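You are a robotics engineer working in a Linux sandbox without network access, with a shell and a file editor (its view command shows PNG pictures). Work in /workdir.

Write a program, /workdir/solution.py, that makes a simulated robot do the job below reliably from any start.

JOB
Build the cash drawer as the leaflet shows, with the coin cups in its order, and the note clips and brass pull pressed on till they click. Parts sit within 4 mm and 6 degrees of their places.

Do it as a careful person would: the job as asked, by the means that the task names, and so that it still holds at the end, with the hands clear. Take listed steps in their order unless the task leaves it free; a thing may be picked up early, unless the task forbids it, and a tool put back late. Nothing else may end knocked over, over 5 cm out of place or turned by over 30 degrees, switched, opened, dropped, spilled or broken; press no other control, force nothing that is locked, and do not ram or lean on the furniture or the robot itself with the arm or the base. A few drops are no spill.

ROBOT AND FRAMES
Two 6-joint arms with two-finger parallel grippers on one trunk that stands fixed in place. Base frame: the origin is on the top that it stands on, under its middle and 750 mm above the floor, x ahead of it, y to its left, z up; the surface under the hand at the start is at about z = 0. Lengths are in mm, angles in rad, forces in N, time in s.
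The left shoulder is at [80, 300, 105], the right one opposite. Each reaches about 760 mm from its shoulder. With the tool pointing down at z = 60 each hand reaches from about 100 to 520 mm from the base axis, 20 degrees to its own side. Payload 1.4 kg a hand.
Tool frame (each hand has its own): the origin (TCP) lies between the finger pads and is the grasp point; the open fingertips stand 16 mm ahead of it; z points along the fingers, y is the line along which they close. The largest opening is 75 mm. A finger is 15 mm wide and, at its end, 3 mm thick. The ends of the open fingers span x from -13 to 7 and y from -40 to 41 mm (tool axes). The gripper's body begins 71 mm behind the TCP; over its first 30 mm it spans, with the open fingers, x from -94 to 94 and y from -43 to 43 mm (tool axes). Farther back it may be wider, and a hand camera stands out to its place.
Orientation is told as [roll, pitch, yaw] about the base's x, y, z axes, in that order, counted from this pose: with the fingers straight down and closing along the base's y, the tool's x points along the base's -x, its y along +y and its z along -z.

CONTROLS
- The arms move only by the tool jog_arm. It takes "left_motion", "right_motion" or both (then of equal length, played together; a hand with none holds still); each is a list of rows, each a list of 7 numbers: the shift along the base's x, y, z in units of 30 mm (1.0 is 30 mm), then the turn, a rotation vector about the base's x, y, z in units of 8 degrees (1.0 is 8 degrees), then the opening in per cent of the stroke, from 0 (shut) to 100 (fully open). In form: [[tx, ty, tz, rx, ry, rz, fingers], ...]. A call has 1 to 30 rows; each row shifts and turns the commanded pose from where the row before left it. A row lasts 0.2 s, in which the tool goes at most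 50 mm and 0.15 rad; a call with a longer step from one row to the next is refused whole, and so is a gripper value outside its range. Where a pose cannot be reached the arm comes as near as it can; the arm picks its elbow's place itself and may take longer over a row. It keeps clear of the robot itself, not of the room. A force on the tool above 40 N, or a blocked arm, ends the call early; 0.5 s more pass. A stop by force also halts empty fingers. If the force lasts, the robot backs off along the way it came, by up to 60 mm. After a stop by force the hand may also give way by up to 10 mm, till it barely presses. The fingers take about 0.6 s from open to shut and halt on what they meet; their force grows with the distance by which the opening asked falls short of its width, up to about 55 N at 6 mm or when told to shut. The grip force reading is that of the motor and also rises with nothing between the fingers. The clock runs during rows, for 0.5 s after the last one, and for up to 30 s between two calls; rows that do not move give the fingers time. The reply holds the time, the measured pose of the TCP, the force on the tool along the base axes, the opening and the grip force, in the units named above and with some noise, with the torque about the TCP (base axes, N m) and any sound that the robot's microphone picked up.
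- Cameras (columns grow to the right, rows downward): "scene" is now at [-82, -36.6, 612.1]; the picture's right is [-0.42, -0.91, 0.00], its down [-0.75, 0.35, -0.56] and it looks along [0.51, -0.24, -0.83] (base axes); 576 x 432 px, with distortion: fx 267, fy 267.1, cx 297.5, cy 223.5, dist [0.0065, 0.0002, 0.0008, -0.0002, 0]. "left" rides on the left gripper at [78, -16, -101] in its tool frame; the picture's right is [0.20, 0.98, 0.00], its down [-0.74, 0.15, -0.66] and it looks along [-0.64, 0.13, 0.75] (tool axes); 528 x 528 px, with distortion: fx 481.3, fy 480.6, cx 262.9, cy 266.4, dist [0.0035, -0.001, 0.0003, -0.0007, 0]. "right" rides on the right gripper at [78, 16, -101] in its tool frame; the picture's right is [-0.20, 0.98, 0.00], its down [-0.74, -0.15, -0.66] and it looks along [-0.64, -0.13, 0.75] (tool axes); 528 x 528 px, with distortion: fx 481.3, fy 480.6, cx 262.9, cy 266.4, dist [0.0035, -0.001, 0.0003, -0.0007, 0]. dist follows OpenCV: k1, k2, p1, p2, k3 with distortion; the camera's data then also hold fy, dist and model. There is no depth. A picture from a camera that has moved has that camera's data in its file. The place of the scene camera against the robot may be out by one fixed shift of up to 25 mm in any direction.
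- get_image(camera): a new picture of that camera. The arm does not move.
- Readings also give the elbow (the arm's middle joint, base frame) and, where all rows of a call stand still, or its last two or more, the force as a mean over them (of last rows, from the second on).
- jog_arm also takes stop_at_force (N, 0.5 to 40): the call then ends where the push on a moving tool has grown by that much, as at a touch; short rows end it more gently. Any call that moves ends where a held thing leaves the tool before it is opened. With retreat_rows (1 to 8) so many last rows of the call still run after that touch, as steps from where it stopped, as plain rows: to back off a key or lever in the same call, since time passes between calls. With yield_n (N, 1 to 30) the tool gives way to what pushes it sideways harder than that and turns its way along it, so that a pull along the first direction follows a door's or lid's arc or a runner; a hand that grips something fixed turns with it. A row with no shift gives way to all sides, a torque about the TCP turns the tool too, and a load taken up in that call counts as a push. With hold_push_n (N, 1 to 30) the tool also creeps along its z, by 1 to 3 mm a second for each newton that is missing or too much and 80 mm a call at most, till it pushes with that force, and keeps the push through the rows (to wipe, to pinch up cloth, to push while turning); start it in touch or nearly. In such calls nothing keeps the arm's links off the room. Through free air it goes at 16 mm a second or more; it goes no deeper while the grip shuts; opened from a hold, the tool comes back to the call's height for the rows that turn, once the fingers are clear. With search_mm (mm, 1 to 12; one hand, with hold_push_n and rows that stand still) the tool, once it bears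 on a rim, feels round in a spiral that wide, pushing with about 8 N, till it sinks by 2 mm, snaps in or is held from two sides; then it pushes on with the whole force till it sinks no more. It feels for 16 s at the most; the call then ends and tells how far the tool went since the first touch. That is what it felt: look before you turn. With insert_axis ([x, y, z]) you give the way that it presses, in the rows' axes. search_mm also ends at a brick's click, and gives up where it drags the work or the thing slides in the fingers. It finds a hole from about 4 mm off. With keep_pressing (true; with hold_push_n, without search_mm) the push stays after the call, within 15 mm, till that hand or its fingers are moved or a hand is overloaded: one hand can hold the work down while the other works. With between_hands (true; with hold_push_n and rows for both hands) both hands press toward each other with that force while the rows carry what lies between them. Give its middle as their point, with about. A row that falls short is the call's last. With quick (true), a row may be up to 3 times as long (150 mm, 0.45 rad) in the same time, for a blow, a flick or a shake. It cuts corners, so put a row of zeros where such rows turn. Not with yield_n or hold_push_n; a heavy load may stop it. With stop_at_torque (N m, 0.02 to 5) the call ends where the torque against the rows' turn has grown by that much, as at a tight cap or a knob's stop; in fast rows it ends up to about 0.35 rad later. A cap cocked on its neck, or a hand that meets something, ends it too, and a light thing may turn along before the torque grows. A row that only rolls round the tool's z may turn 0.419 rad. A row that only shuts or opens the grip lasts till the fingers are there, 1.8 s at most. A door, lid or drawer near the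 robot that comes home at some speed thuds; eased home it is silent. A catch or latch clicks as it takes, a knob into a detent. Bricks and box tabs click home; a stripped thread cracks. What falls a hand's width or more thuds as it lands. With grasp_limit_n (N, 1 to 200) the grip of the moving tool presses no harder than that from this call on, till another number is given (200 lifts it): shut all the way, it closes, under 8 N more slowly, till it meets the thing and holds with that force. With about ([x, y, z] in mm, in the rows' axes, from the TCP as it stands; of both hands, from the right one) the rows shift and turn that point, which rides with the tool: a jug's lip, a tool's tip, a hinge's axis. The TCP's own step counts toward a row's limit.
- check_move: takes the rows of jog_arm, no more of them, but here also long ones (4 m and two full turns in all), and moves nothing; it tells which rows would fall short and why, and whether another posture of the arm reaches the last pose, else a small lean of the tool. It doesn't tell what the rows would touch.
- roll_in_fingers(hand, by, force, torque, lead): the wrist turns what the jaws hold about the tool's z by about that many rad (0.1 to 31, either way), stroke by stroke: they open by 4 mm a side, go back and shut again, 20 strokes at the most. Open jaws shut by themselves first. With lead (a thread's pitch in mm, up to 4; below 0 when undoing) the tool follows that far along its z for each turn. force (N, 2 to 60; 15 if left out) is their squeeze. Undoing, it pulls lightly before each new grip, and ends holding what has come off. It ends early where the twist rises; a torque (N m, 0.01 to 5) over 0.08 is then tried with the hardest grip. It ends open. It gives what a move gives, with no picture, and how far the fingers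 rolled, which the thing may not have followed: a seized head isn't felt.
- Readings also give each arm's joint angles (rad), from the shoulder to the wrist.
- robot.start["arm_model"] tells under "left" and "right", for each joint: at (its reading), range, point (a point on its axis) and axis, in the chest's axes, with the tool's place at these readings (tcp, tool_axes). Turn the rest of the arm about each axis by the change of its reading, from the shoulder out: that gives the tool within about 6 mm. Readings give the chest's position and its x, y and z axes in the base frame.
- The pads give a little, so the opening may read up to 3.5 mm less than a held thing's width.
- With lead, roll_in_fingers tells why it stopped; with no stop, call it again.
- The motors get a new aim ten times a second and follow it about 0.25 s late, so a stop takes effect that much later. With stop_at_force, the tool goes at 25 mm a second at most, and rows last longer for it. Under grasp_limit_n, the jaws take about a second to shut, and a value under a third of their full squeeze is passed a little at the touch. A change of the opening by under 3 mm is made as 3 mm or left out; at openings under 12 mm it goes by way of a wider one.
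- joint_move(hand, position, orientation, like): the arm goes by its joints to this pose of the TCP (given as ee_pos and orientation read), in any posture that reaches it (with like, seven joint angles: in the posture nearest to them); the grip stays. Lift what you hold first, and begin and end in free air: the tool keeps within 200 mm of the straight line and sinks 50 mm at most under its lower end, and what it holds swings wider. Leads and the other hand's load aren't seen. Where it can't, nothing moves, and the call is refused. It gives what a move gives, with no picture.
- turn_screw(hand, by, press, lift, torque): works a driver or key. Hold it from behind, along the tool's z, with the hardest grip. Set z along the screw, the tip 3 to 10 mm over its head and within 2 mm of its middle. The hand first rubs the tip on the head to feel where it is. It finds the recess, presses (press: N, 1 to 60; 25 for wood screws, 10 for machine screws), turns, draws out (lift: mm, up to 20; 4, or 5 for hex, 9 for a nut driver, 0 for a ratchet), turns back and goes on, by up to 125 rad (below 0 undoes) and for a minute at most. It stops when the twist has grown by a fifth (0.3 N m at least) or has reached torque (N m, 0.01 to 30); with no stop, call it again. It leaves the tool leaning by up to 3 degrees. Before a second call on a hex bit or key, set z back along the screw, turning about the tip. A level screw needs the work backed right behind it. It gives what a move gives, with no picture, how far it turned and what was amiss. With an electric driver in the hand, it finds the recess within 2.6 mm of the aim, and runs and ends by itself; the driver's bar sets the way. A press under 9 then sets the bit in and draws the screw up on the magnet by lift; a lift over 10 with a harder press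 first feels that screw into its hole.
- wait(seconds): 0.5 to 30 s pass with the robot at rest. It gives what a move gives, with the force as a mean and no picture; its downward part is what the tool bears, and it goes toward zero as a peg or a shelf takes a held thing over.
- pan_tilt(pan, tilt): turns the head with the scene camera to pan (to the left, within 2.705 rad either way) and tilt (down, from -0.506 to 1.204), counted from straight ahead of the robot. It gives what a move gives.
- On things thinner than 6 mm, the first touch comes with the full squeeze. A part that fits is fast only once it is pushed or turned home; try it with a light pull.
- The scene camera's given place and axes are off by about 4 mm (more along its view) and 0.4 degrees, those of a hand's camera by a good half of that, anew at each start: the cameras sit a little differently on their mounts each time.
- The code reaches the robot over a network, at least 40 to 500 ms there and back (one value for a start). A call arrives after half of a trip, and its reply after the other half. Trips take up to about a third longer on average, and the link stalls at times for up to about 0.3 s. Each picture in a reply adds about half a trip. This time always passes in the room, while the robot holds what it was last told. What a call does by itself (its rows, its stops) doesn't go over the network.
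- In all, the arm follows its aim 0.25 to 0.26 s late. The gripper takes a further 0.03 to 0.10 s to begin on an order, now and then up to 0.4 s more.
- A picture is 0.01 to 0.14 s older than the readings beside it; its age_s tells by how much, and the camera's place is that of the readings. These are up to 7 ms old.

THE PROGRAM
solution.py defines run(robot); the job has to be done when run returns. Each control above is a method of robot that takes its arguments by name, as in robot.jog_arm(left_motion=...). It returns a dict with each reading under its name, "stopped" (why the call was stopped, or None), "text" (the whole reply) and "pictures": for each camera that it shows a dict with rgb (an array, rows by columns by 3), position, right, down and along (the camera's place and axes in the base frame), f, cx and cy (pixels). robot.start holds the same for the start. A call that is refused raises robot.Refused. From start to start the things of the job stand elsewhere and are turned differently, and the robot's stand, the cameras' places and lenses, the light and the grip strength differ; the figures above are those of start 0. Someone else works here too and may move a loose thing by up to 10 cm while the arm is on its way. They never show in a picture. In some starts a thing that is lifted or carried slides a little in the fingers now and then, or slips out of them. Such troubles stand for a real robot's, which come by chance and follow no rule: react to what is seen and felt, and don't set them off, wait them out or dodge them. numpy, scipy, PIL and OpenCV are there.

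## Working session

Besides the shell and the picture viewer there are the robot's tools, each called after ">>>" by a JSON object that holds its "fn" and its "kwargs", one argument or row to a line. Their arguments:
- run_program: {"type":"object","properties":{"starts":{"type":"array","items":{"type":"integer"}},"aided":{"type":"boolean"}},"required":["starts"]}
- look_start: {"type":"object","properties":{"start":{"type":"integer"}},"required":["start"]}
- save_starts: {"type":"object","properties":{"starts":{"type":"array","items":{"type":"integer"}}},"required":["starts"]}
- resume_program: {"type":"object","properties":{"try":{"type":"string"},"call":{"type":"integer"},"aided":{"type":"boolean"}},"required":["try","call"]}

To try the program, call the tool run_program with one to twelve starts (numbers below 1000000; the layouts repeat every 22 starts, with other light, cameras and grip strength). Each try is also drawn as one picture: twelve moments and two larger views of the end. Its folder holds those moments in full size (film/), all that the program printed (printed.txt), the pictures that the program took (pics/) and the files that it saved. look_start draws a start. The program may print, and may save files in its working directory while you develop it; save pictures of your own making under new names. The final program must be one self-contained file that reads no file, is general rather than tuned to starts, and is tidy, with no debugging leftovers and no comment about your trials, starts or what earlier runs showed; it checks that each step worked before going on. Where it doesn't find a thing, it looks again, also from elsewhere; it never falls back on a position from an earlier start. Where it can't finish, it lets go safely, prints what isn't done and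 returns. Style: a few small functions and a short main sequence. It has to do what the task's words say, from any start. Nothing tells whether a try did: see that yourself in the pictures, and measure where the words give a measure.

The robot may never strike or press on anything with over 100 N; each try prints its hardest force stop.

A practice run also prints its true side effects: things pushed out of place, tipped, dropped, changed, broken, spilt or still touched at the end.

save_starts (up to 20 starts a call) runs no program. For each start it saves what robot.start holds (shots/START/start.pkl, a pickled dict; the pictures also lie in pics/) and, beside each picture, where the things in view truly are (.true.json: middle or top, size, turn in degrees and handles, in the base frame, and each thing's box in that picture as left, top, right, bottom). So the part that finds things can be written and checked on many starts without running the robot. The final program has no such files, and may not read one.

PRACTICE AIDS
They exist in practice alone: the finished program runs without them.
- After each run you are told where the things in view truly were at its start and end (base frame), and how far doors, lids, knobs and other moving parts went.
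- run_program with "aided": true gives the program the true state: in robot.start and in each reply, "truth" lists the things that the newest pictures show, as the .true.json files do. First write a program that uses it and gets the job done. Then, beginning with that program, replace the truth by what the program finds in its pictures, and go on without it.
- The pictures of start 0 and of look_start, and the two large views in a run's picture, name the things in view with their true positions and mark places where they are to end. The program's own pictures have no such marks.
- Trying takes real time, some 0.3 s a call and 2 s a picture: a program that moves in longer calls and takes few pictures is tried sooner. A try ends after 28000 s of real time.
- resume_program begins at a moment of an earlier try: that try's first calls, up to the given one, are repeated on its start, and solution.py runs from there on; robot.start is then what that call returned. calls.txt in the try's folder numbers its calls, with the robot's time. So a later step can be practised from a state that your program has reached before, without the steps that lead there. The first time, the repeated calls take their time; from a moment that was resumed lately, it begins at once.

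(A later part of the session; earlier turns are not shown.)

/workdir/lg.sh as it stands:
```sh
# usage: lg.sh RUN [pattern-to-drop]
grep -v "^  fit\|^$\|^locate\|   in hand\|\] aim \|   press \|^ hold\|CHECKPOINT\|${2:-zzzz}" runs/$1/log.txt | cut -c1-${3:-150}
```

```bash
cd /workdir; for s in 44 51 54; do echo == $s; sh lg.sh 038_start$s zzzz 170| awk '/LEG oak/{p=1} p{print} /LEAFLET/{exit}' | grep -v "peck" | head -60; done
```

```text
== 44
LEG oak front  right grasp 27 tilt 8 skew 0 -> home tilt 8 1s
   over [290] T(-0.2 -0.8 0.3|0 t0) C(-1.2 1.0)
   step [307] [-0.8  0. ] top 53.4 (-0.7 0.3 53.3 | -0.01 0.25 -0.25) F -0 -1 2 T(0.4 -0.9 -0.3|0 t1) C(-1.0 0.7)
   step [309] [-0.8  0. ] top 53.4 (-0.6 -0.3 51.6 | 0.60 -1.03 0.00) F 2 -0 5 T(0.3 -0.3 -0.6|-0 t2) C(-1.0 0.7)
   step [311] [-1.   -0.51] top 54.4 (-0.2 -1.2 47.0 | 2.60 -0.71 -0.13) F -1 -4 5 T(0.9 -1.3 -1.0|0 t3) C(-1.0 0.6)
   step [317] [-1.85 -1.82] top 52.2 (-1.4 -0.3 48.9 | 1.16 -0.79 0.09) F 3 4 0 T(0.1 -0.4 -0.9|-0 t2) C(-1.0 0.6)
   step [323] [ 0.25 -1.82] top 55.6 (0.4 -3.0 54.8 | -0.25 -0.37 0.04) F -0 -3 10 T(0.3 -0.7 -0.8|-0 t1) C(-1.0 0.6)
   step [327] [-0.8 -3.7] top 55.1 (-1.2 -3.2 54.9 | -0.08 -0.26 0.01) F 1 3 9 T(-0.1 -0.5 -0.9|0 t0) C(-1.0 0.6)
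   step [333] [-2.9  0. ] top 53.5 (-3.5 0.8 52.4 | 0.36 -0.29 0.33) F 2 1 6 T(0.2 -1.5 -1.4|-0 t1) C(-1.0 0.6)
   step [339] [1.3 0. ] top 54.9 (1.0 -0.4 54.7 | -0.03 -0.41 -0.19) F 1 1 9 T(-0.3 -1.3 -0.7|0 t1) C(-1.0 0.6)
   step [345] [-4.   -1.85] top 46.7 (-7.3 -2.0 45.3 | -0.40 1.53 0.00) F 1 -0 -1 T(0.1 -1.8 -1.3|0 t1) C(-1.0 0.6)
   step [347] [-6.78 -1.83] top 40.0 (-8.3 -2.1 39.9 | 0.05 0.30 -0.08) F 2 -0 -0 T(0.1 -1.7 -0.9|0 t0) C(-1.1 0.7)
   step [349] [-6.58 -1.83] top 31.4 (-8.1 -2.6 30.2 | -0.38 0.99 0.20) F -1 0 0 T(-0.1 -1.2 -1.2|-0 t1) C(-1.1 0.7)
   step [351] [-6.58 -1.83] top 24.8 (-8.2 -2.4 24.7 | 0.03 -0.01 0.01) F 3 1 1 T(-0.0 -1.4 -0.7|0 t0) C(-1.1 0.7)
   step [353] [-6.58 -1.83] top 16.2 (-8.0 -2.3 15.0 | -0.39 0.81 0.07) F -0 -0 0 T(-0.2 -1.6 -1.0|0 t1) C(-1.1 0.7)
   step [355] [-6.58 -1.83] top 9.4 (-8.3 -2.5 9.3 | 0.04 -0.10 0.09) F 3 2 0 T(0.1 -1.3 -1.3|-0 t0) C(-1.1 0.7)
   step [357] [-6.58 -1.83] top 2.3 (-8.2 -2.2 1.1 | -0.39 0.82 0.10) F -0 -0 3 T(0.0 -1.6 -1.1|-0 t1) C(-1.1 0.7)
   step [359] [-6.58 -1.83] top 1.4 (-8.3 -2.5 0.7 | -0.21 0.43 0.07) F 0 3 8 T(0.1 -1.4 -0.7|0 t0) C(-1.1 0.7)
   WORKED to 1.4 [359] (-8.3 -2.5 0.7 | -0.21 0.43 0.07)
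   step [368] [-0.8  0. ] top 55.5 (-0.1 0.1 54.6 | 0.27 -0.92 -0.05) F 2 2 0 T(-0.1 -1.0 -0.6|0 t1) C(-1.1 0.7)
   step [370] [-0.8  0. ] top 54.0 (0.1 0.4 52.9 | 0.35 -0.47 0.02) F -0 0 7 T(-0.3 -1.3 -0.9|0 t1) C(-1.1 0.7)
   step [372] [-0.04  0.27] top 53.7 (0.1 0.0 52.5 | 0.39 -0.74 -0.04) F 1 0 12 T(-0.2 -0.9 -0.5|0 t1) C(-1.1 0.7)
   step [376] [-1.85 -1.82] top 50.1 (-1.2 -0.2 48.6 | 0.53 -0.61 0.17) F 1 4 0 T(-0.0 -0.6 -0.6|-0 t1) C(-1.1 0.7)
   step [378] [-1.38 -0.42] top 41.1 (-0.3 0.1 40.5 | 0.21 0.13 0.06) F 0 -0 -1 T(0.2 -1.0 -0.5|0 t1) C(-1.1 0.7)
   step [380] [-1.18 -0.42] top 35.5 (-0.9 0.4 33.9 | 0.57 -0.55 -0.01) F 3 3 0 T(-0.3 -1.3 -0.9|0 t1) C(-1.1 0.7)
   step [382] [-1.18 -0.42] top 28.0 (-0.1 0.1 27.1 | 0.30 -0.28 0.10) F 1 0 0 T(-0.1 -1.0 -1.1|-0 t1) C(-1.1 0.7)
   step [384] [-1.18 -0.42] top 17.9 (-0.5 0.5 17.6 | 0.11 -0.02 -0.04) F 1 -0 1 T(0.3 -1.4 -0.6|0 t0) C(-1.2 0.7)
   step [386] [-1.18 -0.42] top 11.1 (-0.5 0.5 10.5 | 0.20 -0.13 0.01) F 2 2 1 T(0.4 -1.4 -0.5|0 t0) C(-1.2 0.7)
   step [388] [-1.18 -0.42] top 2.0 (-0.4 -0.1 1.7 | -0.08 0.33 0.09) F -1 2 1 T(0.3 -1.8 -0.7|-0 t0) C(-1.2 0.7)
   step [390] [-1.18 -0.42] top 1.8 (-0.6 0.6 1.5 | 0.06 -0.98 0.21) F 3 1 8 T(0.4 -2.4 -0.5|-0 t1) C(-1.2 0.7)
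   WORKED to 1.8 [390] (-0.6 0.6 1.5 | 0.06 -0.98 0.21)
 PLACED [395] True False (-0.6 -0.5 0.4 | -0.24 -0.83 0.05) 1.6 T(0.3 -0.9 0.6|-0 t1) C(-1.0 0.4)
LEAFLET ['white', 'yellow', 'red', 'green', 'blue', 'black'] [397]
== 51
LEG oak front  right grasp 8 tilt 16 skew 0 -> home tilt 16 1s
   over [398] T(2.9 4.4 0.1|0 t0) C(-1.8 -3.8)
   step [415] [-0.8  0. ] top 54.8 (-0.6 0.6 54.3 | 0.19 -0.23 -0.22) F -0 -0 0 T(2.9 3.3 -0.3|-0 t0) C(-1.6 -3.8)
   step [417] [-0.8  0. ] top 55.1 (0.0 0.7 52.8 | 0.82 -0.34 -0.05) F 3 5 6 T(2.2 3.2 0.2|0 t1) C(-1.5 -3.7)
   step [419] [-0.1   0.37] top 54.9 (-0.0 0.6 52.9 | 0.72 -0.40 -0.08) F -2 -4 3 T(2.2 3.2 -0.9|1 t1) C(-1.5 -3.7)
   step [425] [-1.85 -1.82] top 55.1 (-1.0 -1.5 54.5 | 0.19 -0.02 -0.06) F 2 8 6 T(2.2 4.3 -0.5|0 t0) C(-1.5 -3.7)
   step [429] [ 0.25 -1.82] top 56.6 (-0.3 -1.5 55.2 | 0.51 -0.28 0.25) F 4 9 3 T(2.5 3.3 -0.2|0 t1) C(-1.5 -3.6)
   step [435] [-0.8 -3.7] top 55.2 (-1.0 -2.4 54.7 | 0.18 -0.02 -0.09) F 2 8 6 T(2.2 4.2 -0.7|-0 t0) C(-1.5 -3.6)
   step [441] [-2.9  0. ] top 55.3 (0.0 0.4 53.4 | 0.66 -0.33 -0.37) F 4 8 4 T(3.2 3.3 -0.4|-0 t1) C(-1.5 -3.6)
   step [447] [1.3 0. ] top 55.3 (0.4 0.1 54.5 | 0.28 -0.26 0.15) F 4 8 6 T(2.8 3.6 -0.5|0 t0) C(-1.5 -3.5)
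   step [453] [-4.   -1.85] top 55.2 (-4.2 -1.3 54.6 | 0.18 -0.04 0.00) F 1 2 5 T(2.4 3.9 -0.6|0 t0) C(-1.5 -3.5)
   step [459] [ 2.4  -1.85] top 55.7 (1.5 -0.3 54.7 | 0.34 -0.09 0.13) F 4 8 4 T(2.6 4.0 -0.7|0 t0) C(-1.5 -3.5)
   step [465] [-0.8 -6. ] top 55.8 (-0.1 -4.0 54.7 | 0.38 -0.30 -0.03) F 4 9 4 T(2.3 3.6 -0.7|0 t1) C(-1.5 -3.4)
   step [468] [-1.85  1.82] top 54.7 (-0.1 1.7 54.3 | 0.13 -0.15 -0.18) F 3 5 8 T(2.3 3.9 -0.3|-0 t0) C(-1.5 -3.4)
   step [472] [0.25 1.82] top 55.6 (0.7 3.7 54.8 | 0.28 -0.20 0.11) F 5 9 3 T(2.4 3.8 -0.8|0 t0) C(-1.5 -3.4)
   step [478] [-5.3  0. ] top 52.2 (-7.4 1.0 51.4 | 0.24 0.58 0.19) F 1 5 4 T(2.5 3.5 -0.4|0 t0) C(-1.4 -3.4)
   step [484] [3.7 0. ] top 55.4 (4.5 1.6 54.7 | 0.24 -0.26 -0.03) F 4 8 6 T(2.6 3.9 -0.7|0 t0) C(-1.4 -3.3)
   step [490] [-4.    1.85] top 53.7 (-3.6 0.2 52.8 | -0.32 0.13 -0.25) F 1 1 4 T(2.7 3.2 -0.8|-0 t1) C(-1.4 -3.3)
   step [496] [2.4  1.85] top 53.8 (-0.1 0.5 52.6 | -0.41 -0.02 0.27) F 3 7 2 T(2.2 4.0 -0.6|0 t1) C(-1.4 -3.3)
   step [502] [-0.8  3.7] top 55.3 (-0.0 4.2 54.7 | 0.20 0.01 -0.21) F 2 5 6 T(2.1 3.2 -0.7|-0 t0) C(-1.4 -3.3)
   step [508] [-0.8  6. ] top 55.6 (-0.2 5.8 54.7 | 0.30 -0.21 -0.07) F 5 9 5 T(2.3 3.5 -0.7|-0 t0) C(-1.4 -3.2)
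   WORKED to 55.6 [508] (-0.2 5.8 54.7 | 0.30 -0.21 -0.07)
   step [517] [-0.8  0. ] top 48.5 (-0.8 -0.3 47.6 | -0.31 0.13 0.09) F 4 8 -1 T(2.9 3.6 -0.6|0 t0) C(-1.4 -3.2)
   step [519] [-0.8  0. ] top 38.1 (-0.7 -0.0 37.8 | -0.09 0.09 0.06) F 4 9 -0 T(2.8 3.3 -0.8|0 t0) C(-1.4 -3.2)
   step [521] [-0.6  0. ] top 30.5 (-0.6 0.1 30.4 | -0.02 0.09 0.04) F 2 3 0 T(2.7 3.2 -0.4|0 t0) C(-1.4 -3.2)
   step [523] [-0.6  0. ] top 22.7 (-0.6 0.0 22.4 | 0.09 0.10 0.04) F 2 2 -1 T(2.7 3.3 -0.4|0 t0) C(-1.4 -3.2)
   step [525] [-0.6  0. ] top 14.0 (-0.9 -0.2 13.3 | -0.25 0.20 0.01) F -1 -0 -0 T(2.9 3.4 -0.3|0 t0) C(-1.4 -3.2)
   step [527] [-0.6  0. ] top 6.7 (-0.7 0.1 6.7 | -0.00 0.11 -0.00) F 1 4 -1 T(2.8 3.2 -0.7|0 t0) C(-1.4 -3.1)
   step [529] [-0.6  0. ] top 1.6 (-0.6 0.1 1.0 | 0.23 0.05 0.07) F 1 3 5 T(2.6 3.1 0.0|0 t0) C(-1.4 -3.1)
   step [531] [-0.6  0. ] top 1.5 (-0.5 0.1 1.0 | 0.21 -0.03 0.01) F 1 3 6 T(2.6 3.1 0.0|0 t0) C(-1.4 -3.1)
   WORKED to 1.5 [531] (-0.5 0.1 1.0 | 0.21 -0.03 0.01)
 PLACED [536] True False (0.3 1.4 0.3 | 0.26 0.07 -0.01) 1.9 T(2.4 2.5 0.7|0 t0) C(-2.0 -3.7)
LEAFLET ['white', 'yellow', 'red', 'green', 'blue', 'black'] [538]
== 54
LEG oak front  right grasp 26 tilt 8 skew 0 -> home tilt 8 1s
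   over [274] T(-1.8 1.2 0.2|0 t0) C(0.8 -0.8)
   step [288] [-0.8  0. ] top 55.8 (-2.1 -0.7 54.9 | 0.30 -0.19 0.10) F 3 4 1 T(-1.5 0.5 -0.9|-0 t0) C(1.2 -1.6)
   step [290] [-0.8  0. ] top 54.9 (-1.8 -0.7 53.8 | 0.37 -0.25 0.10) F -3 -2 6 T(-1.8 0.6 0.2|-0 t1) C(1.2 -1.6)
   step [292] [-1.85 -0.88] top 54.9 (-1.9 -0.5 53.8 | 0.38 -0.39 0.17) F 0 2 11 T(-1.6 0.4 0.2|-0 t1) C(1.2 -1.7)
   step [295] [-1.85 -1.82] top 54.9 (-1.8 -1.1 54.3 | 0.22 -0.18 0.14) F 2 7 7 T(-1.7 0.9 -0.3|-0 t0) C(1.1 -1.7)
   step [301] [ 0.25 -1.82] top 56.1 (-0.2 -0.7 54.0 | 0.70 -0.93 0.21) F 3 7 4 T(-1.3 0.5 0.0|-0 t1) C(1.1 -1.6)
   step [305] [-2.9  0. ] top 54.4 (-2.7 -1.3 54.3 | 0.04 -0.23 -0.39) F 2 3 7 T(-0.7 0.1 -0.3|0 t0) C(1.1 -1.6)
   step [309] [1.3 0. ] top 53.5 (0.1 0.2 53.5 | -0.02 0.01 0.53) F 3 6 8 T(-1.5 0.6 -0.5|0 t0) C(1.1 -1.6)
   step [315] [-0.8 -3.7] top 55.8 (0.4 0.0 52.4 | 1.21 -0.21 -0.19) F 2 5 6 T(-0.8 0.8 -0.4|0 t1) C(1.1 -1.6)
   step [320] [-1.85  1.82] top 52.2 (-2.3 0.6 52.0 | 0.06 0.03 -0.12) F -1 2 4 T(-1.1 0.2 -0.0|0 t0) C(1.1 -1.6)
   step [326] [0.25 1.82] top 53.9 (0.7 1.6 53.4 | 0.18 0.00 -0.40) F 1 1 7 T(-1.1 0.2 -0.4|0 t0) C(1.1 -1.6)
   step [331] [-4.   -1.85] top 48.6 (-8.1 -4.2 47.3 | -0.41 0.60 0.07) F -1 -0 1 T(-1.3 1.0 -0.3|-0 t1) C(1.1 -1.6)
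   step [333] [-7.87 -4.07] top 41.0 (-9.6 -5.0 40.3 | 0.26 -0.01 -0.36) F 3 3 -0 T(-0.8 0.8 -0.3|0 t0) C(1.1 -1.6)
   step [335] [-7.67 -4.07] top 31.8 (-8.2 -4.1 31.7 | -0.02 0.51 0.06) F -1 -1 -0 T(-1.2 0.9 -0.7|-0 t0) C(1.1 -1.6)
   step [337] [-7.67 -4.07] top 23.6 (-9.1 -5.3 22.7 | -0.31 0.53 -0.21) F -0 0 1 T(-1.3 0.0 -0.7|0 t1) C(1.1 -1.6)
   step [339] [-7.67 -4.07] top 16.2 (-8.7 -5.6 14.4 | -0.64 0.66 -0.03) F -1 0 -1 T(-0.7 0.4 -0.4|-0 t1) C(1.1 -1.6)
   step [341] [-7.67 -4.07] top 8.0 (-8.9 -5.5 6.1 | -0.63 0.56 -0.08) F -0 1 -0 T(-1.5 0.3 -0.1|-0 t1) C(1.1 -1.6)
   step [343] [-7.67 -4.07] top 3.6 (-8.8 -5.2 1.7 | -0.66 0.68 0.02) F 1 1 4 T(-0.6 1.0 0.3|-0 t1) C(1.1 -1.6)
   step [345] [-7.67 -4.07] top 1.5 (-8.8 -5.6 0.7 | -0.26 0.44 -0.00) F 3 2 5 T(-1.6 0.4 0.3|-0 t0) C(1.1 -1.6)
   WORKED to 1.5 [345] (-8.8 -5.6 0.7 | -0.26 0.44 -0.00)
   step [353] [-0.8  0. ] top 55.2 (-0.9 -1.9 54.8 | 0.14 0.28 -0.33) F 1 2 2 T(-0.5 0.6 0.2|0 t0) C(1.1 -1.5)
   step [355] [-0.8  0. ] top 54.3 (-1.5 -1.9 53.6 | 0.22 0.07 -0.57) F 1 -0 7 T(-0.9 -0.4 0.4|0 t0) C(1.1 -1.5)
   step [357] [-1.47 -1.96] top 53.8 (-1.7 -1.9 53.4 | 0.12 -0.45 -0.50) F 2 3 12 T(-0.7 -0.4 0.6|0 t0) C(1.1 -1.5)
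   step [360] [ 0.25 -1.82] top 53.9 (0.3 -0.1 53.4 | 0.19 -0.10 0.33) F 2 6 8 T(-0.7 -0.2 0.6|-0 t0) C(1.1 -1.5)
   step [366] [-1.85 -1.82] top 54.8 (0.2 0.1 52.4 | 0.84 -0.82 -0.20) F 3 5 6 T(-0.6 -0.4 0.6|0 t1) C(1.1 -1.5)
   step [369] [1.3 0. ] top 53.8 (0.9 0.7 53.5 | 0.11 -0.03 0.02) F 1 3 8 T(-1.4 0.1 0.5|-0 t0) C(1.1 -1.5)
   step [375] [-2.9  0. ] top 52.1 (-3.1 1.0 50.9 | 0.41 -0.07 0.19) F 0 2 6 T(-1.3 -0.3 0.1|-0 t0) C(1.1 -1.5)
   step [379] [0.25 1.82] top 52.9 (-0.4 1.3 52.8 | 0.03 0.21 -0.18) F 1 2 4 T(-1.0 -0.5 0.2|0 t0) C(1.2 -1.5)
   step [385] [-1.85  1.82] top 54.6 (-2.8 -0.5 53.6 | -0.33 0.47 -0.08) F 1 4 8 T(-0.7 0.3 0.4|-0 t0) C(1.2 -1.6)
   step [391] [-0.8 -3.7] top 54.4 (-1.3 -4.9 53.8 | -0.21 0.04 -0.14) F 1 4 5 T(-1.2 -0.3 0.2|0 t0) C(1.2 -1.6)
   step [394] [ 2.4  -1.85] top 53.8 (1.3 -2.1 53.7 | -0.05 0.07 0.03) F 1 5 9 T(-0.8 -0.1 0.3|-0 t0) C(1.2 -1.6)
   step [400] [-4.   -1.85] top 52.0 (-3.6 0.7 51.1 | 0.30 -0.57 0.64) F 1 2 5 T(-0.9 0.1 -0.1|0 t1) C(1.2 -1.6)
   step [406] [2.4  1.85] top 53.9 (2.6 1.2 53.8 | 0.03 -0.39 -0.18) F 2 6 7 T(-1.1 -0.4 0.2|0 t0) C(1.2 -1.6)
   step [412] [-4.    1.85] top 52.6 (-4.6 1.1 52.1 | -0.16 0.17 -0.03) F 2 4 5 T(-0.9 -0.3 -0.1|-0 t0) C(1.2 -1.6)
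   step [418] [-0.8  3.7] top 54.1 (-1.1 4.0 53.6 | 0.16 -0.09 0.08) F 2 5 8 T(-1.4 -0.2 0.4|-0 t0) C(1.2 -1.6)
   step [421] [3.7 0. ] top 54.3 (2.8 0.6 53.8 | 0.17 0.12 0.17) F 1 6 9 T(-1.3 0.2 0.2|-0 t0) C(1.2 -1.6)
   step [427] [-5.3  0. ] top 52.6 (-5.6 -2.2 52.2 | -0.13 0.24 -0.50) F 1 1 5 T(-1.0 0.0 -0.2|0 t1) C(1.2 -1.6)
   step [433] [-0.8 -6. ] top 55.2 (-2.0 -8.2 53.8 | -0.53 0.03 0.28) F 2 3 8 T(-0.6 -0.0 0.2|-0 t0) C(1.2 -1.6)
   step [438] [-0.8  6. ] top 54.8 (-0.5 5.0 53.7 | -0.39 0.04 -0.20) F 2 5 9 T(-1.0 -0.2 0.3|0 t0) C(1.2 -1.6)
   WORKED to 54.8 [438] (-0.5 5.0 53.7 | -0.39 0.04 -0.20)
   step [447] [-0.8  0. ] top 54.3 (-1.3 -1.1 53.7 | -0.22 0.12 -0.23) F -0 2 3 T(-1.3 -0.1 0.3|0 t0) C(1.3 -1.6)
   step [449] [-0.8  0. ] top 54.0 (-1.4 -1.0 53.5 | -0.17 0.04 -0.16) F 1 3 9 T(-1.1 -0.1 0.5|0 t0) C(1.3 -1.6)
   step [451] [-1.44 -0.97] top 53.5 (-1.3 -1.0 53.3 | -0.07 -0.05 -0.24) F 1 4 12 T(-1.3 -0.1 0.7|0 t0) C(1.3 -1.6)
   step [457] [0.25 1.82] top 53.4 (-0.0 1.3 52.4 | 0.36 -0.06 0.02) F 1 4 6 T(-1.6 -0.4 0.6|-0 t1) C(1.3 -1.6)
   step [462] [-1.85  1.82] top 53.7 (-2.0 0.3 53.2 | 0.17 -0.10 -0.39) F 2 3 7 T(-0.6 -0.4 -0.2|0 t0) C(1.3 -1.6)
   step [468] [1.3 0. ] top 52.3 (0.6 1.0 52.2 | -0.05 0.15 0.36) F 3 5 8 T(-1.1 -0.2 -0.2|-1 t1) C(1.3 -1.6)
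   step [474] [-2.9  0. ] top 52.3 (-4.7 1.1 50.3 | 0.70 0.36 -0.94) F 0 4 4 T(-0.9 -0.3 -0.3|-0 t0) C(1.3 -1.6)
   step [480] [ 0.25 -1.82] top 54.1 (-0.6 -3.1 53.7 | -0.16 0.08 -0.29) F 2 4 9 T(-1.1 -0.1 0.3|0 t0) C(1.3 -1.6)
   step [486] [-1.85 -1.82] top 53.1 (-5.1 -2.9 52.1 | 0.30 0.85 -0.60) F 0 4 6 T(-1.6 -0.2 -0.1|0 t1) C(1.3 -1.6)
   step [492] [-0.8  3.7] top 51.3 (-1.6 1.1 50.3 | -0.34 0.24 -0.20) F 2 5 4 T(-1.0 -0.2 0.7|0 t0) C(1.3 -1.6)
   step [498] [2.4  1.85] top 54.7 (1.3 -0.2 53.6 | -0.40 0.23 -0.15) F 0 1 7 T(-0.9 0.1 0.4|0 t0) C(1.3 -1.6)
   step [504] [-4.    1.85] top 54.0 (-5.4 1.2 52.5 | 0.54 -0.36 0.19) F 1 9 4 T(-1.3 -0.3 0.5|-0 t1) C(1.3 -1.6)
   step [510] [ 2.4  -1.85] top 54.3 (0.5 -3.0 53.7 | 0.18 0.79 0.01) F -1 2 6 T(-1.1 -0.1 0.3|-0 t0) C(1.3 -1.6)
   step [516] [-4.   -1.85] top 53.3 (-5.1 -4.9 52.5 | -0.28 0.16 -0.47) F 1 0 5 T(-1.5 -0.3 0.5|0 t0) C(1.3 -1.6)
   step [520] [-0.8 -3.7] top 55.2 (-3.1 -6.7 53.6 | -0.56 0.15 0.23) F 2 5 7 T(-1.5 0.6 0.4|-0 t0) C(1.3 -1.6)
   step [523] [3.7 0. ] top 54.8 (3.2 -0.1 53.6 | -0.42 0.20 0.13) F 3 4 10 T(-0.9 -0.1 0.4|-0 t0) C(1.4 -1.6)
   step [529] [-5.3  0. ] top 55.2 (-5.6 0.6 53.4 | 0.62 -0.48 0.23) F 2 9 4 T(-1.1 0.2 0.6|-0 t1) C(1.4 -1.6)
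   step [535] [-0.8  6. ] top 54.8 (-1.8 4.8 53.6 | -0.40 0.16 -0.07) F 2 4 6 T(-0.9 0.1 0.4|-0 t0) C(1.4 -1.6)
   step [541] [-0.8 -6. ] top 54.1 (-1.3 -6.9 53.7 | -0.13 -0.00 0.43) F -0 3 7 T(-1.4 -0.2 0.3|0 t0) C(1.4 -1.6)
```

```bash
cd /workdir; ls runs/038_start59 | grep -v "^[ovc].*[0-9]\.\(pkl\|jpg\)" | head; for s in 25 59 60; do echo == $s; sh lg.sh 038_start$s zzzz 170| awk '/LEAFLET/{p=1} p{print} /LEG note/{exit}' | grep  "LEG\|PLACED\|WORKED" | head -24; done
```

```text
calls.txt
film
film.png
log.txt
pics
printed.txt
solution.py
tr0699.pkl
tr1050.pkl
== 25
LEG white cup  left grasp 7 tilt 1 skew 0 -> home tilt 0 1s
   WORKED to -0.1 [495] (0.6 0.1 -0.3 | -0.23 -0.25 0.03)
 PLACED [500] True False (0.4 0.3 -0.7 | 0.25 0.34 -0.16) 1.2 T(0.3 -2.2 0.7|0 t0) C(-0.2 2.6)
LEG yellow cup  left grasp 10 tilt 16 skew 0 -> (305.0 315.0 0.0 | 0.00 0.00 -158.31) 2s
LEG yellow cup  left grasp 7 tilt 0 skew 0 -> home tilt 0 0s
   WORKED to -0.2 [555] (0.5 -0.6 -0.5 | -0.38 -0.24 -0.27)
 PLACED [560] True False (0.7 -0.8 -0.9 | -0.45 -0.15 -0.19) 1.5 T(0.1 -2.1 0.9|0 t0) C(-0.3 2.2)
LEG red cup  right grasp 2 tilt 16 skew 0 -> home tilt 16 0s
   WORKED to -0.8 [593] (0.4 -0.8 -0.8 | -0.06 -0.03 -0.41)
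 PLACED [598] True False (0.5 -1.0 -1.2 | -0.26 0.00 -0.43) 1.9 T(-0.0 -2.4 1.2|-1 t0) C(0.1 2.1)
LEG green cup  left grasp 11 tilt 16 skew 0 -> home tilt 16 0s
   WORKED to -1.3 [727] (0.2 -4.1 -1.4 | 0.12 0.02 0.29)
 PLACED [732] True False (1.3 -2.5 -1.3 | -0.17 -0.27 0.52) 3.4 T(-0.6 -2.1 1.3|0 t0) C(-0.2 2.6)
LEG blue cup  left grasp 13 tilt 24 skew 0 -> home tilt 24 0s
   WORKED to -0.6 [805] (0.9 -4.9 -0.8 | -0.30 -0.22 -0.04)
 PLACED [810] False False (1.2 -4.0 -0.3 | -0.00 -0.41 -0.01) 4.2 T(-0.7 -2.8 0.3|-1 t0) C(-0.1 2.6)
LEG blue cup  right grasp 4 tilt 8 skew 0 -> home tilt 8 0s
   WORKED to -0.6 [843] (0.1 -0.0 -0.7 | 0.03 -0.18 0.07)
 PLACED [848] True False (0.0 0.1 -1.2 | 0.36 0.07 0.10) 1.4 T(-0.4 -3.2 1.2|-0 t0) C(-0.5 2.0)
LEG black cup  left grasp 13 tilt 24 skew 0 -> home tilt 24 0s
   WORKED to -1.3 [878] (0.6 -0.8 -1.4 | -0.25 -0.08 0.18)
 PLACED [883] False False (0.6 4.0 1.4 | -0.17 -0.35 0.22) 4.5 T(-0.3 -6.0 -1.3|-1 t0) C(-0.2 2.9)
LEG note clip  left grasp 0 tilt 41 skew 0 -> home tilt 40 1s
== 59
LEG white cup  left grasp 11 tilt 16 skew 0 -> home tilt 16 1s
   WORKED to 0.4 [361] (1.1 -1.9 -0.1 | -0.74 -0.65 0.02)
 PLACED [366] True False (1.1 -1.9 -0.8 | 0.09 -0.28 0.13) 2.4 T(1.0 -3.1 0.8|0 t0) C(-1.8 3.3)
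LEG yellow cup  left grasp 13 tilt 24 skew 0 -> home tilt 24 1s
   WORKED to 33.1 [489] (2.4 -7.4 32.5 | -1.00 -0.36 0.17)
   WORKED to 33.1 [598] (2.1 -6.3 32.7 | -0.90 -0.16 0.20)
   WORKED to 29.0 [699] (2.2 -4.3 28.9 | 0.13 0.03 0.84)
LEG yellow cup  left grasp 13 tilt 24 skew 0 -> home tilt 24 0s
   WORKED to 33.3 [837] (2.4 -6.9 32.8 | -0.99 -0.27 0.29)
   WORKED to 33.4 [940] (1.7 -7.5 32.9 | -1.01 -0.30 0.19)
   WORKED to 33.9 [1050] (3.1 -6.7 33.3 | -1.02 -0.60 0.45)
LEG yellow cup  right grasp 2 tilt 17 skew 0 -> home tilt 16 0s
   WORKED to -0.6 [1105] (-0.1 0.0 -0.8 | 0.10 -0.37 0.14)
 PLACED [1110] True False (-0.1 -0.9 -0.5 | -0.18 0.08 0.03) 1.1 T(1.3 -3.2 0.5|-0 t0) C(-1.7 1.6)
LEG red cup  right grasp 8 tilt 8 skew 0 -> home tilt 8 0s
   WORKED to -0.8 [1142] (1.1 -0.2 -1.0 | 0.34 -0.10 0.09)
 PLACED [1147] True False (0.9 -1.2 -0.7 | -0.11 0.05 0.20) 1.7 T(1.5 -1.6 0.7|-0 t0) C(-2.0 1.1)
LEG green cup  right grasp 7 tilt 0 skew 0 -> home tilt 0 0s
   WORKED to -1.0 [1182] (-0.1 0.2 -1.2 | 0.29 0.05 0.12)
 PLACED [1187] True False (0.1 -0.2 -0.8 | -0.35 0.01 -0.06) 0.9 T(1.6 -1.4 0.8|0 t0) C(-2.2 1.7)
LEG blue cup  left grasp 7 tilt 1 skew 0 -> (180.0 80.0 0.0 | 0.00 0.00 -16.64) 3s
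LEG blue cup  right grasp 6 tilt 0 skew 0 -> home tilt 0 0s
   WORKED to -0.5 [1243] (0.4 -0.5 -0.5 | 0.01 0.01 0.17)
 PLACED [1248] True False (0.3 -0.8 -0.5 | 0.05 0.19 -0.02) 1.1 T(1.7 -2.9 0.5|0 t0) C(-2.4 2.0)
== 60
LEG white cup  right grasp 2 tilt 16 skew 0 -> home tilt 16 1s
   WORKED to 1.0 [351] (-0.9 0.0 0.8 | 0.65 -0.00 -0.62)
 PLACED [356] True False (-1.5 0.2 -0.9 | 0.13 -0.20 0.22) 1.9 T(-0.9 1.2 0.9|0 t0) C(1.3 -2.2)
LEG yellow cup  left grasp 11 tilt 16 skew 0 -> home tilt 16 0s
   WORKED to 32.6 [475] (2.4 -6.2 32.0 | -0.95 -0.55 0.25)
   WORKED to 32.7 [576] (1.2 -6.5 32.2 | -0.94 -0.42 0.23)
   WORKED to 32.0 [681] (2.4 -5.4 31.5 | -0.46 -0.75 0.20)
LEG yellow cup  left grasp 11 tilt 16 skew 0 -> home tilt 16 0s
   WORKED to 33.4 [811] (2.3 -6.6 32.8 | -1.02 -0.60 0.31)
   WORKED to -1.3 [919] (0.4 -3.5 -1.4 | -0.01 0.19 0.17)
 PLACED [924] True False (0.8 -1.9 -0.6 | -0.08 0.02 0.31) 2.3 T(-1.3 0.7 0.7|-0 t0) C(1.7 -1.6)
LEG red cup  left grasp 13 tilt 24 skew 0 -> home tilt 24 0s
   WORKED to -0.5 [969] (-0.2 -1.0 -0.6 | -0.03 -0.20 0.19)
 PLACED [974] True False (-0.3 -0.6 -0.4 | 0.22 -0.13 -0.32) 1.2 T(-0.8 1.6 0.4|1 t0) C(1.5 -1.6)
LEG green cup  right grasp 4 tilt 8 skew 0 -> home tilt 8 0s
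   WORKED to -0.3 [1007] (1.2 -0.5 -0.5 | 0.11 -0.30 0.21)
 PLACED [1012] True False (1.0 -0.1 -0.9 | 0.32 -0.08 0.15) 1.5 T(-0.6 2.1 0.9|0 t0) C(1.3 -2.6)
LEG blue cup  left grasp 6 tilt 0 skew 0 -> (140.0 10.0 0.0 | 0.00 0.00 173.58) 6s
LEG blue cup  right grasp 7 tilt 0 skew 0 -> home tilt 0 0s
   WORKED to 2.4 [1068] (1.8 1.2 1.5 | 0.02 -1.79 0.63)
 PLACED [1073] True False (0.1 -0.2 -0.5 | -0.91 -0.15 0.22) 1.0 T(-0.6 3.1 0.5|-0 t0) C(1.3 -3.0)
LEG black cup  right grasp 9 tilt 8 skew 0 -> home tilt 8 2s
   WORKED to -0.3 [1105] (-0.3 0.1 -0.5 | 0.05 0.35 -0.01)
 PLACED [1110] True False (0.5 1.0 -0.5 | 0.24 -0.56 0.23) 1.3 T(-0.3 3.0 0.5|0 t0) C(1.1 -2.7)
```

```bash
cd /workdir; sh lg.sh 038_start60 zzzz 170| awk '/LEAFLET/{p=1} p{print} /LEG note/{exit}' | grep -v peck | head -42
```

```text
LEAFLET ['white', 'yellow', 'red', 'green', 'blue', 'black'] [315]
LEG white cup  right grasp 2 tilt 16 skew 0 -> home tilt 16 1s
   over [324] T(0.8 0.6 -0.6|0 t0) C(-0.2 -1.9)
   step [339] [0. 0.] top 68.7 (-0.3 0.5 68.6 | 0.14 -0.08 0.00) F 1 2 3 
   step [340] [0. 0.] top 59.9 (-0.2 0.6 59.8 | 0.10 -0.01 -0.10) F 3 3 2 
   step [341] [0. 0.] top 50.8 (-0.4 0.0 50.8 | -0.01 0.03 0.14) F 3 2 2 
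   step [342] [0. 0.] top 43.5 (-0.1 0.6 43.5 | 0.06 -0.07 0.05) F 2 2 2 
   step [343] [0. 0.] top 35.5 (-0.3 -0.2 35.5 | 0.07 -0.06 -0.01) F 1 3 1 
   step [344] [0. 0.] top 27.2 (-0.0 1.3 27.0 | 0.31 -0.22 0.08) F -0 1 3 
   step [345] [0. 0.] top 19.7 (-0.4 0.8 19.5 | 0.32 -0.22 0.08) F 0 -1 3 
   step [346] [0. 0.] top 12.0 (-0.2 0.8 11.8 | 0.32 -0.21 0.08) F 0 1 3 
   step [347] [0. 0.] top 5.0 (-0.4 0.9 4.8 | 0.33 -0.21 0.08) F -0 1 2 
   step [349] [0. 0.] top 0.9 (-0.8 -0.2 0.4 | 1.22 -0.27 -0.00) F 0 2 6 T(-0.6 1.2 -0.4|-0 t0) C(0.1 -1.9)
   step [351] [0. 0.] top 1.0 (-0.9 0.0 0.8 | 0.65 -0.00 -0.62) F -6 -7 3 T(-0.6 1.7 -0.8|-0 t1) C(0.1 -1.9)
   WORKED to 1.0 [351] (-0.9 0.0 0.8 | 0.65 -0.00 -0.62)
 PLACED [356] True False (-1.5 0.2 -0.9 | 0.13 -0.20 0.22) 1.9 T(-0.9 1.2 0.9|0 t0) C(1.3 -2.2)
LEG yellow cup  left grasp 11 tilt 16 skew 0 -> home tilt 16 0s
   over [364] T(-0.4 -0.1 0.1|-0 t0) C(1.1 -2.2)
   step [379] [0. 0.] top 67.4 (0.7 -0.6 67.4 | -0.12 -0.03 0.13) F 2 -3 3 
   step [380] [0. 0.] top 55.8 (-0.8 0.5 55.6 | 0.31 0.26 0.19) F 3 -6 2 
   step [381] [0. 0.] top 43.9 (-0.3 -0.0 43.7 | 0.31 0.28 0.03) F 4 -6 2 
   step [382] [0. 0.] top 30.9 (-1.1 0.7 30.4 | 0.52 0.52 0.16) F 5 -7 2 
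   step [384] [0. 0.] top 28.4 (-0.4 -2.3 28.2 | -0.53 0.08 -0.07) F 5 -6 6 T(-0.6 3.3 1.8|0 t0) C(1.1 -2.1)
   step [386] [-0.37 -2.19] top 28.0 (0.0 -4.9 27.5 | -1.27 -0.10 0.18) F 4 -3 10 T(0.1 3.5 1.5|0 t1) C(1.1 -2.2)
   step [392] [1.05 1.82] top 29.3 (0.9 0.9 28.8 | -0.74 -0.61 -0.12) F 3 -4 4 T(-0.5 3.0 1.2|0 t1) C(1.1 -2.2)
   step [398] [-1.05  1.82] top 28.6 (-0.1 1.5 28.4 | -0.13 -0.20 0.27) F 5 -6 8 T(-0.8 2.7 1.6|0 t0) C(1.1 -2.2)
   step [404] [2.1 0. ] top 28.9 (1.5 -3.9 28.5 | -1.03 0.03 -0.16) F 5 -5 7 T(-0.5 2.7 1.5|0 t1) C(1.1 -2.2)
   step [409] [-2.1  0. ] top 28.9 (-1.3 -3.4 28.6 | -0.68 -0.05 0.13) F 4 -6 8 T(-0.7 2.4 1.4|0 t1) C(1.1 -2.2)
   step [415] [ 1.05 -1.82] top 29.1 (0.7 -3.3 28.8 | -0.40 -0.26 -0.21) F 4 -6 8 T(-0.6 2.4 1.2|1 t1) C(1.1 -2.2)
   step [418] [-1.05 -1.82] top 29.2 (-0.2 -3.6 28.8 | -0.80 -0.16 0.03) F 4 -5 9 T(-0.6 2.4 1.2|0 t1) C(1.1 -2.2)
   step [424] [0.  3.7] top 29.4 (0.4 1.9 29.0 | -0.51 -0.52 -0.07) F 5 -6 9 T(-0.2 2.1 1.0|0 t1) C(1.1 -2.2)
   step [430] [3.2  1.85] top 32.5 (3.7 -0.3 31.8 | -1.39 -0.52 -0.00) F 4 -4 11 T(-0.4 3.9 2.2|0 t1) C(1.1 -2.2)
   step [436] [-3.2   1.85] top 27.9 (-1.7 1.3 27.9 | -0.11 -0.03 -0.10) F 2 -2 8 T(-0.3 3.9 2.1|0 t1) C(1.1 -2.1)
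   step [442] [ 3.2  -1.85] top 32.2 (3.5 -4.0 31.5 | -1.08 -0.74 0.04) F 4 -7 7 T(-0.1 3.7 2.5|0 t1) C(1.1 -2.1)
   step [448] [-3.2  -1.85] top 27.6 (-2.3 -1.1 27.6 | -0.05 -0.04 0.10) F 6 -6 6 T(-0.6 3.3 2.4|0 t1) C(1.1 -2.2)
   step [452] [ 0.  -3.7] top 27.9 (-0.3 -4.7 27.7 | -0.38 0.12 -0.08) F 3 -5 7 T(-0.7 2.8 2.3|0 t0) C(1.2 -2.2)
   step [458] [4.5 0. ] top 32.2 (4.9 -3.1 31.6 | -1.15 -0.40 -0.30) F 4 -4 8 T(-0.8 3.9 2.4|1 t1) C(1.2 -2.1)
   step [463] [-4.5  0. ] top 28.1 (-2.1 0.3 27.8 | -0.31 -0.29 0.24) F 6 -5 8 T(-0.7 3.8 2.2|0 t1) C(1.1 -2.1)
   step [469] [0. 6.] top 27.7 (-2.3 4.3 27.5 | -0.43 0.17 -0.25) F 3 -5 7 T(-0.8 3.8 2.5|1 t1) C(1.2 -2.1)
   step [475] [ 0. -6.] top 32.6 (2.4 -6.2 32.0 | -0.95 -0.55 0.25) F 3 -5 10 T(-1.2 3.0 2.0|0 t1) C(1.2 -2.1)
   WORKED to 32.6 [475] (2.4 -6.2 32.0 | -0.95 -0.55 0.25)
   step [481] [0. 0.] top 63.7 (-0.2 0.3 63.5 | 0.24 0.10 0.02) F 5 -7 3 
```

```bash
cd /workdir; cat ms.py z.py; python ms.py 038_start60 356 384 386 452; ls runs/038_start60/film; cat runs/038_start60/printed.txt | tail -5
```

```text
import sys,cv2,numpy as np
run=sys.argv[1]; ns=sys.argv[2:]; ims=[]
for n in ns:
    im=cv2.imread('runs/%s/o%04d.jpg'%(run,int(n)))
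    if im is None: print('no',n); continue
    im=cv2.copyMakeBorder(im,0,528-im.shape[0],0,576-im.shape[1],0); cv2.putText(im,n,(3,16),0,.6,(0,255,255),2); ims.append(im)
c=min(3,len(ims)); ims+=[ims[0]*0]*(-len(ims)%c)
cv2.imwrite('tmp/a.png',cv2.vconcat([cv2.hconcat(ims[i:i+c]) for i in range(0,len(ims),c)]))
# zoomed raw | overlay of a saved view: z.py RUN n x0 y0 size [n x0 y0 size ...]
from dev import *
S.quiet=2
run=sys.argv[1]; a=list(map(int,sys.argv[2:])); cols=[]
for n,x,y,s in zip(*[iter(a)]*4):
    w,arm,v=replay('runs/%s/v%04d.pkl'%(run,n)); k=max(1,round(560/s))
    w.orient(v)
    raw=cv2.resize(v.rgb,None,fx=k,fy=k,interpolation=cv2.INTER_CUBIC)[::-1,::-1]; v.open[:]=1; ov=overlay(v,scale=k)
    cols.append(cv2.vconcat([cv2.resize(np.ascontiguousarray(im[y*k:(y+s)*k,x*k:(x+s)*k]),(500,500)) for im in (raw,ov)]))
cv2.imwrite('tmp/a.png',cv2.hconcat(cols)[...,::-1])
00_0s.png
01_107s.png
02_212s.png
03_440s.png
04_623s.png
05_886s.png
06_1214s.png
07_1676s.png
08_1860s.png
09_2152s.png
10_2334s.png
11_2539s.png
The cash drawer is built.
END t=2538 calls=1301 real=4963 cpu=406
```

View /workdir/tmp/a.png

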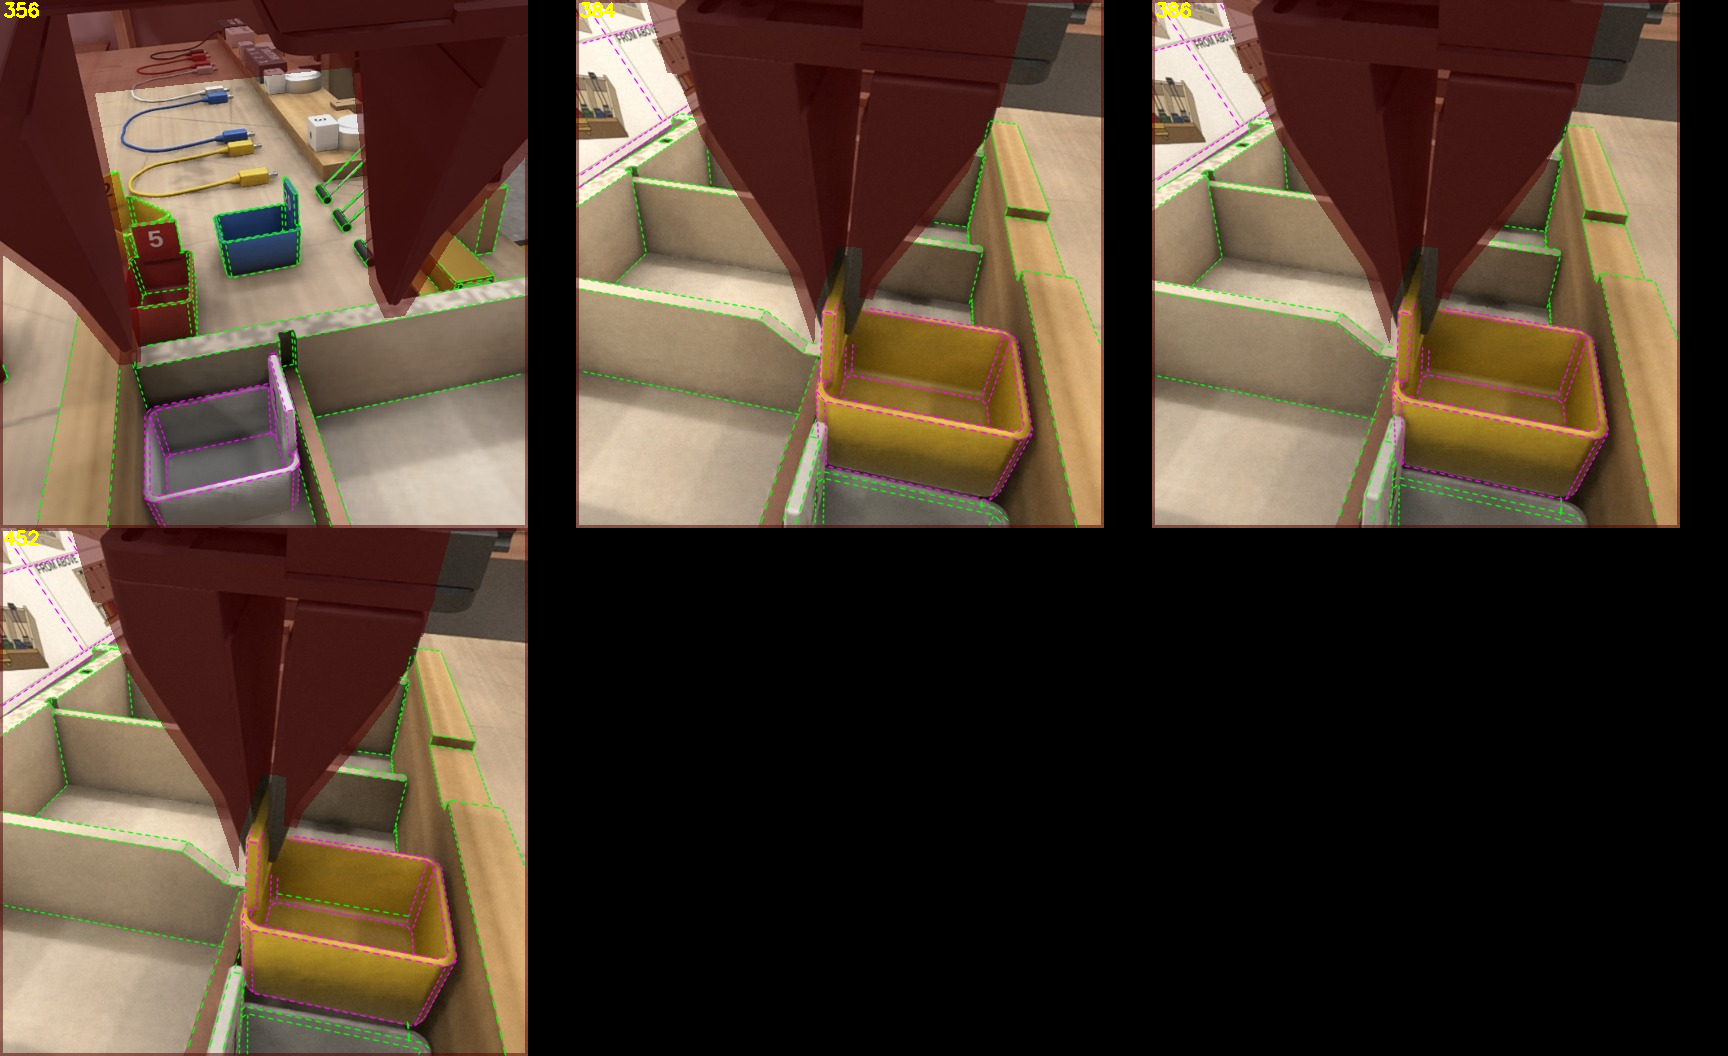

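```bash
cd /workdir; python z.py 038_start60 384 200 340 188 386 200 340 188 452 200 340 188 469 200 340 188
```

```text
(no output)
```

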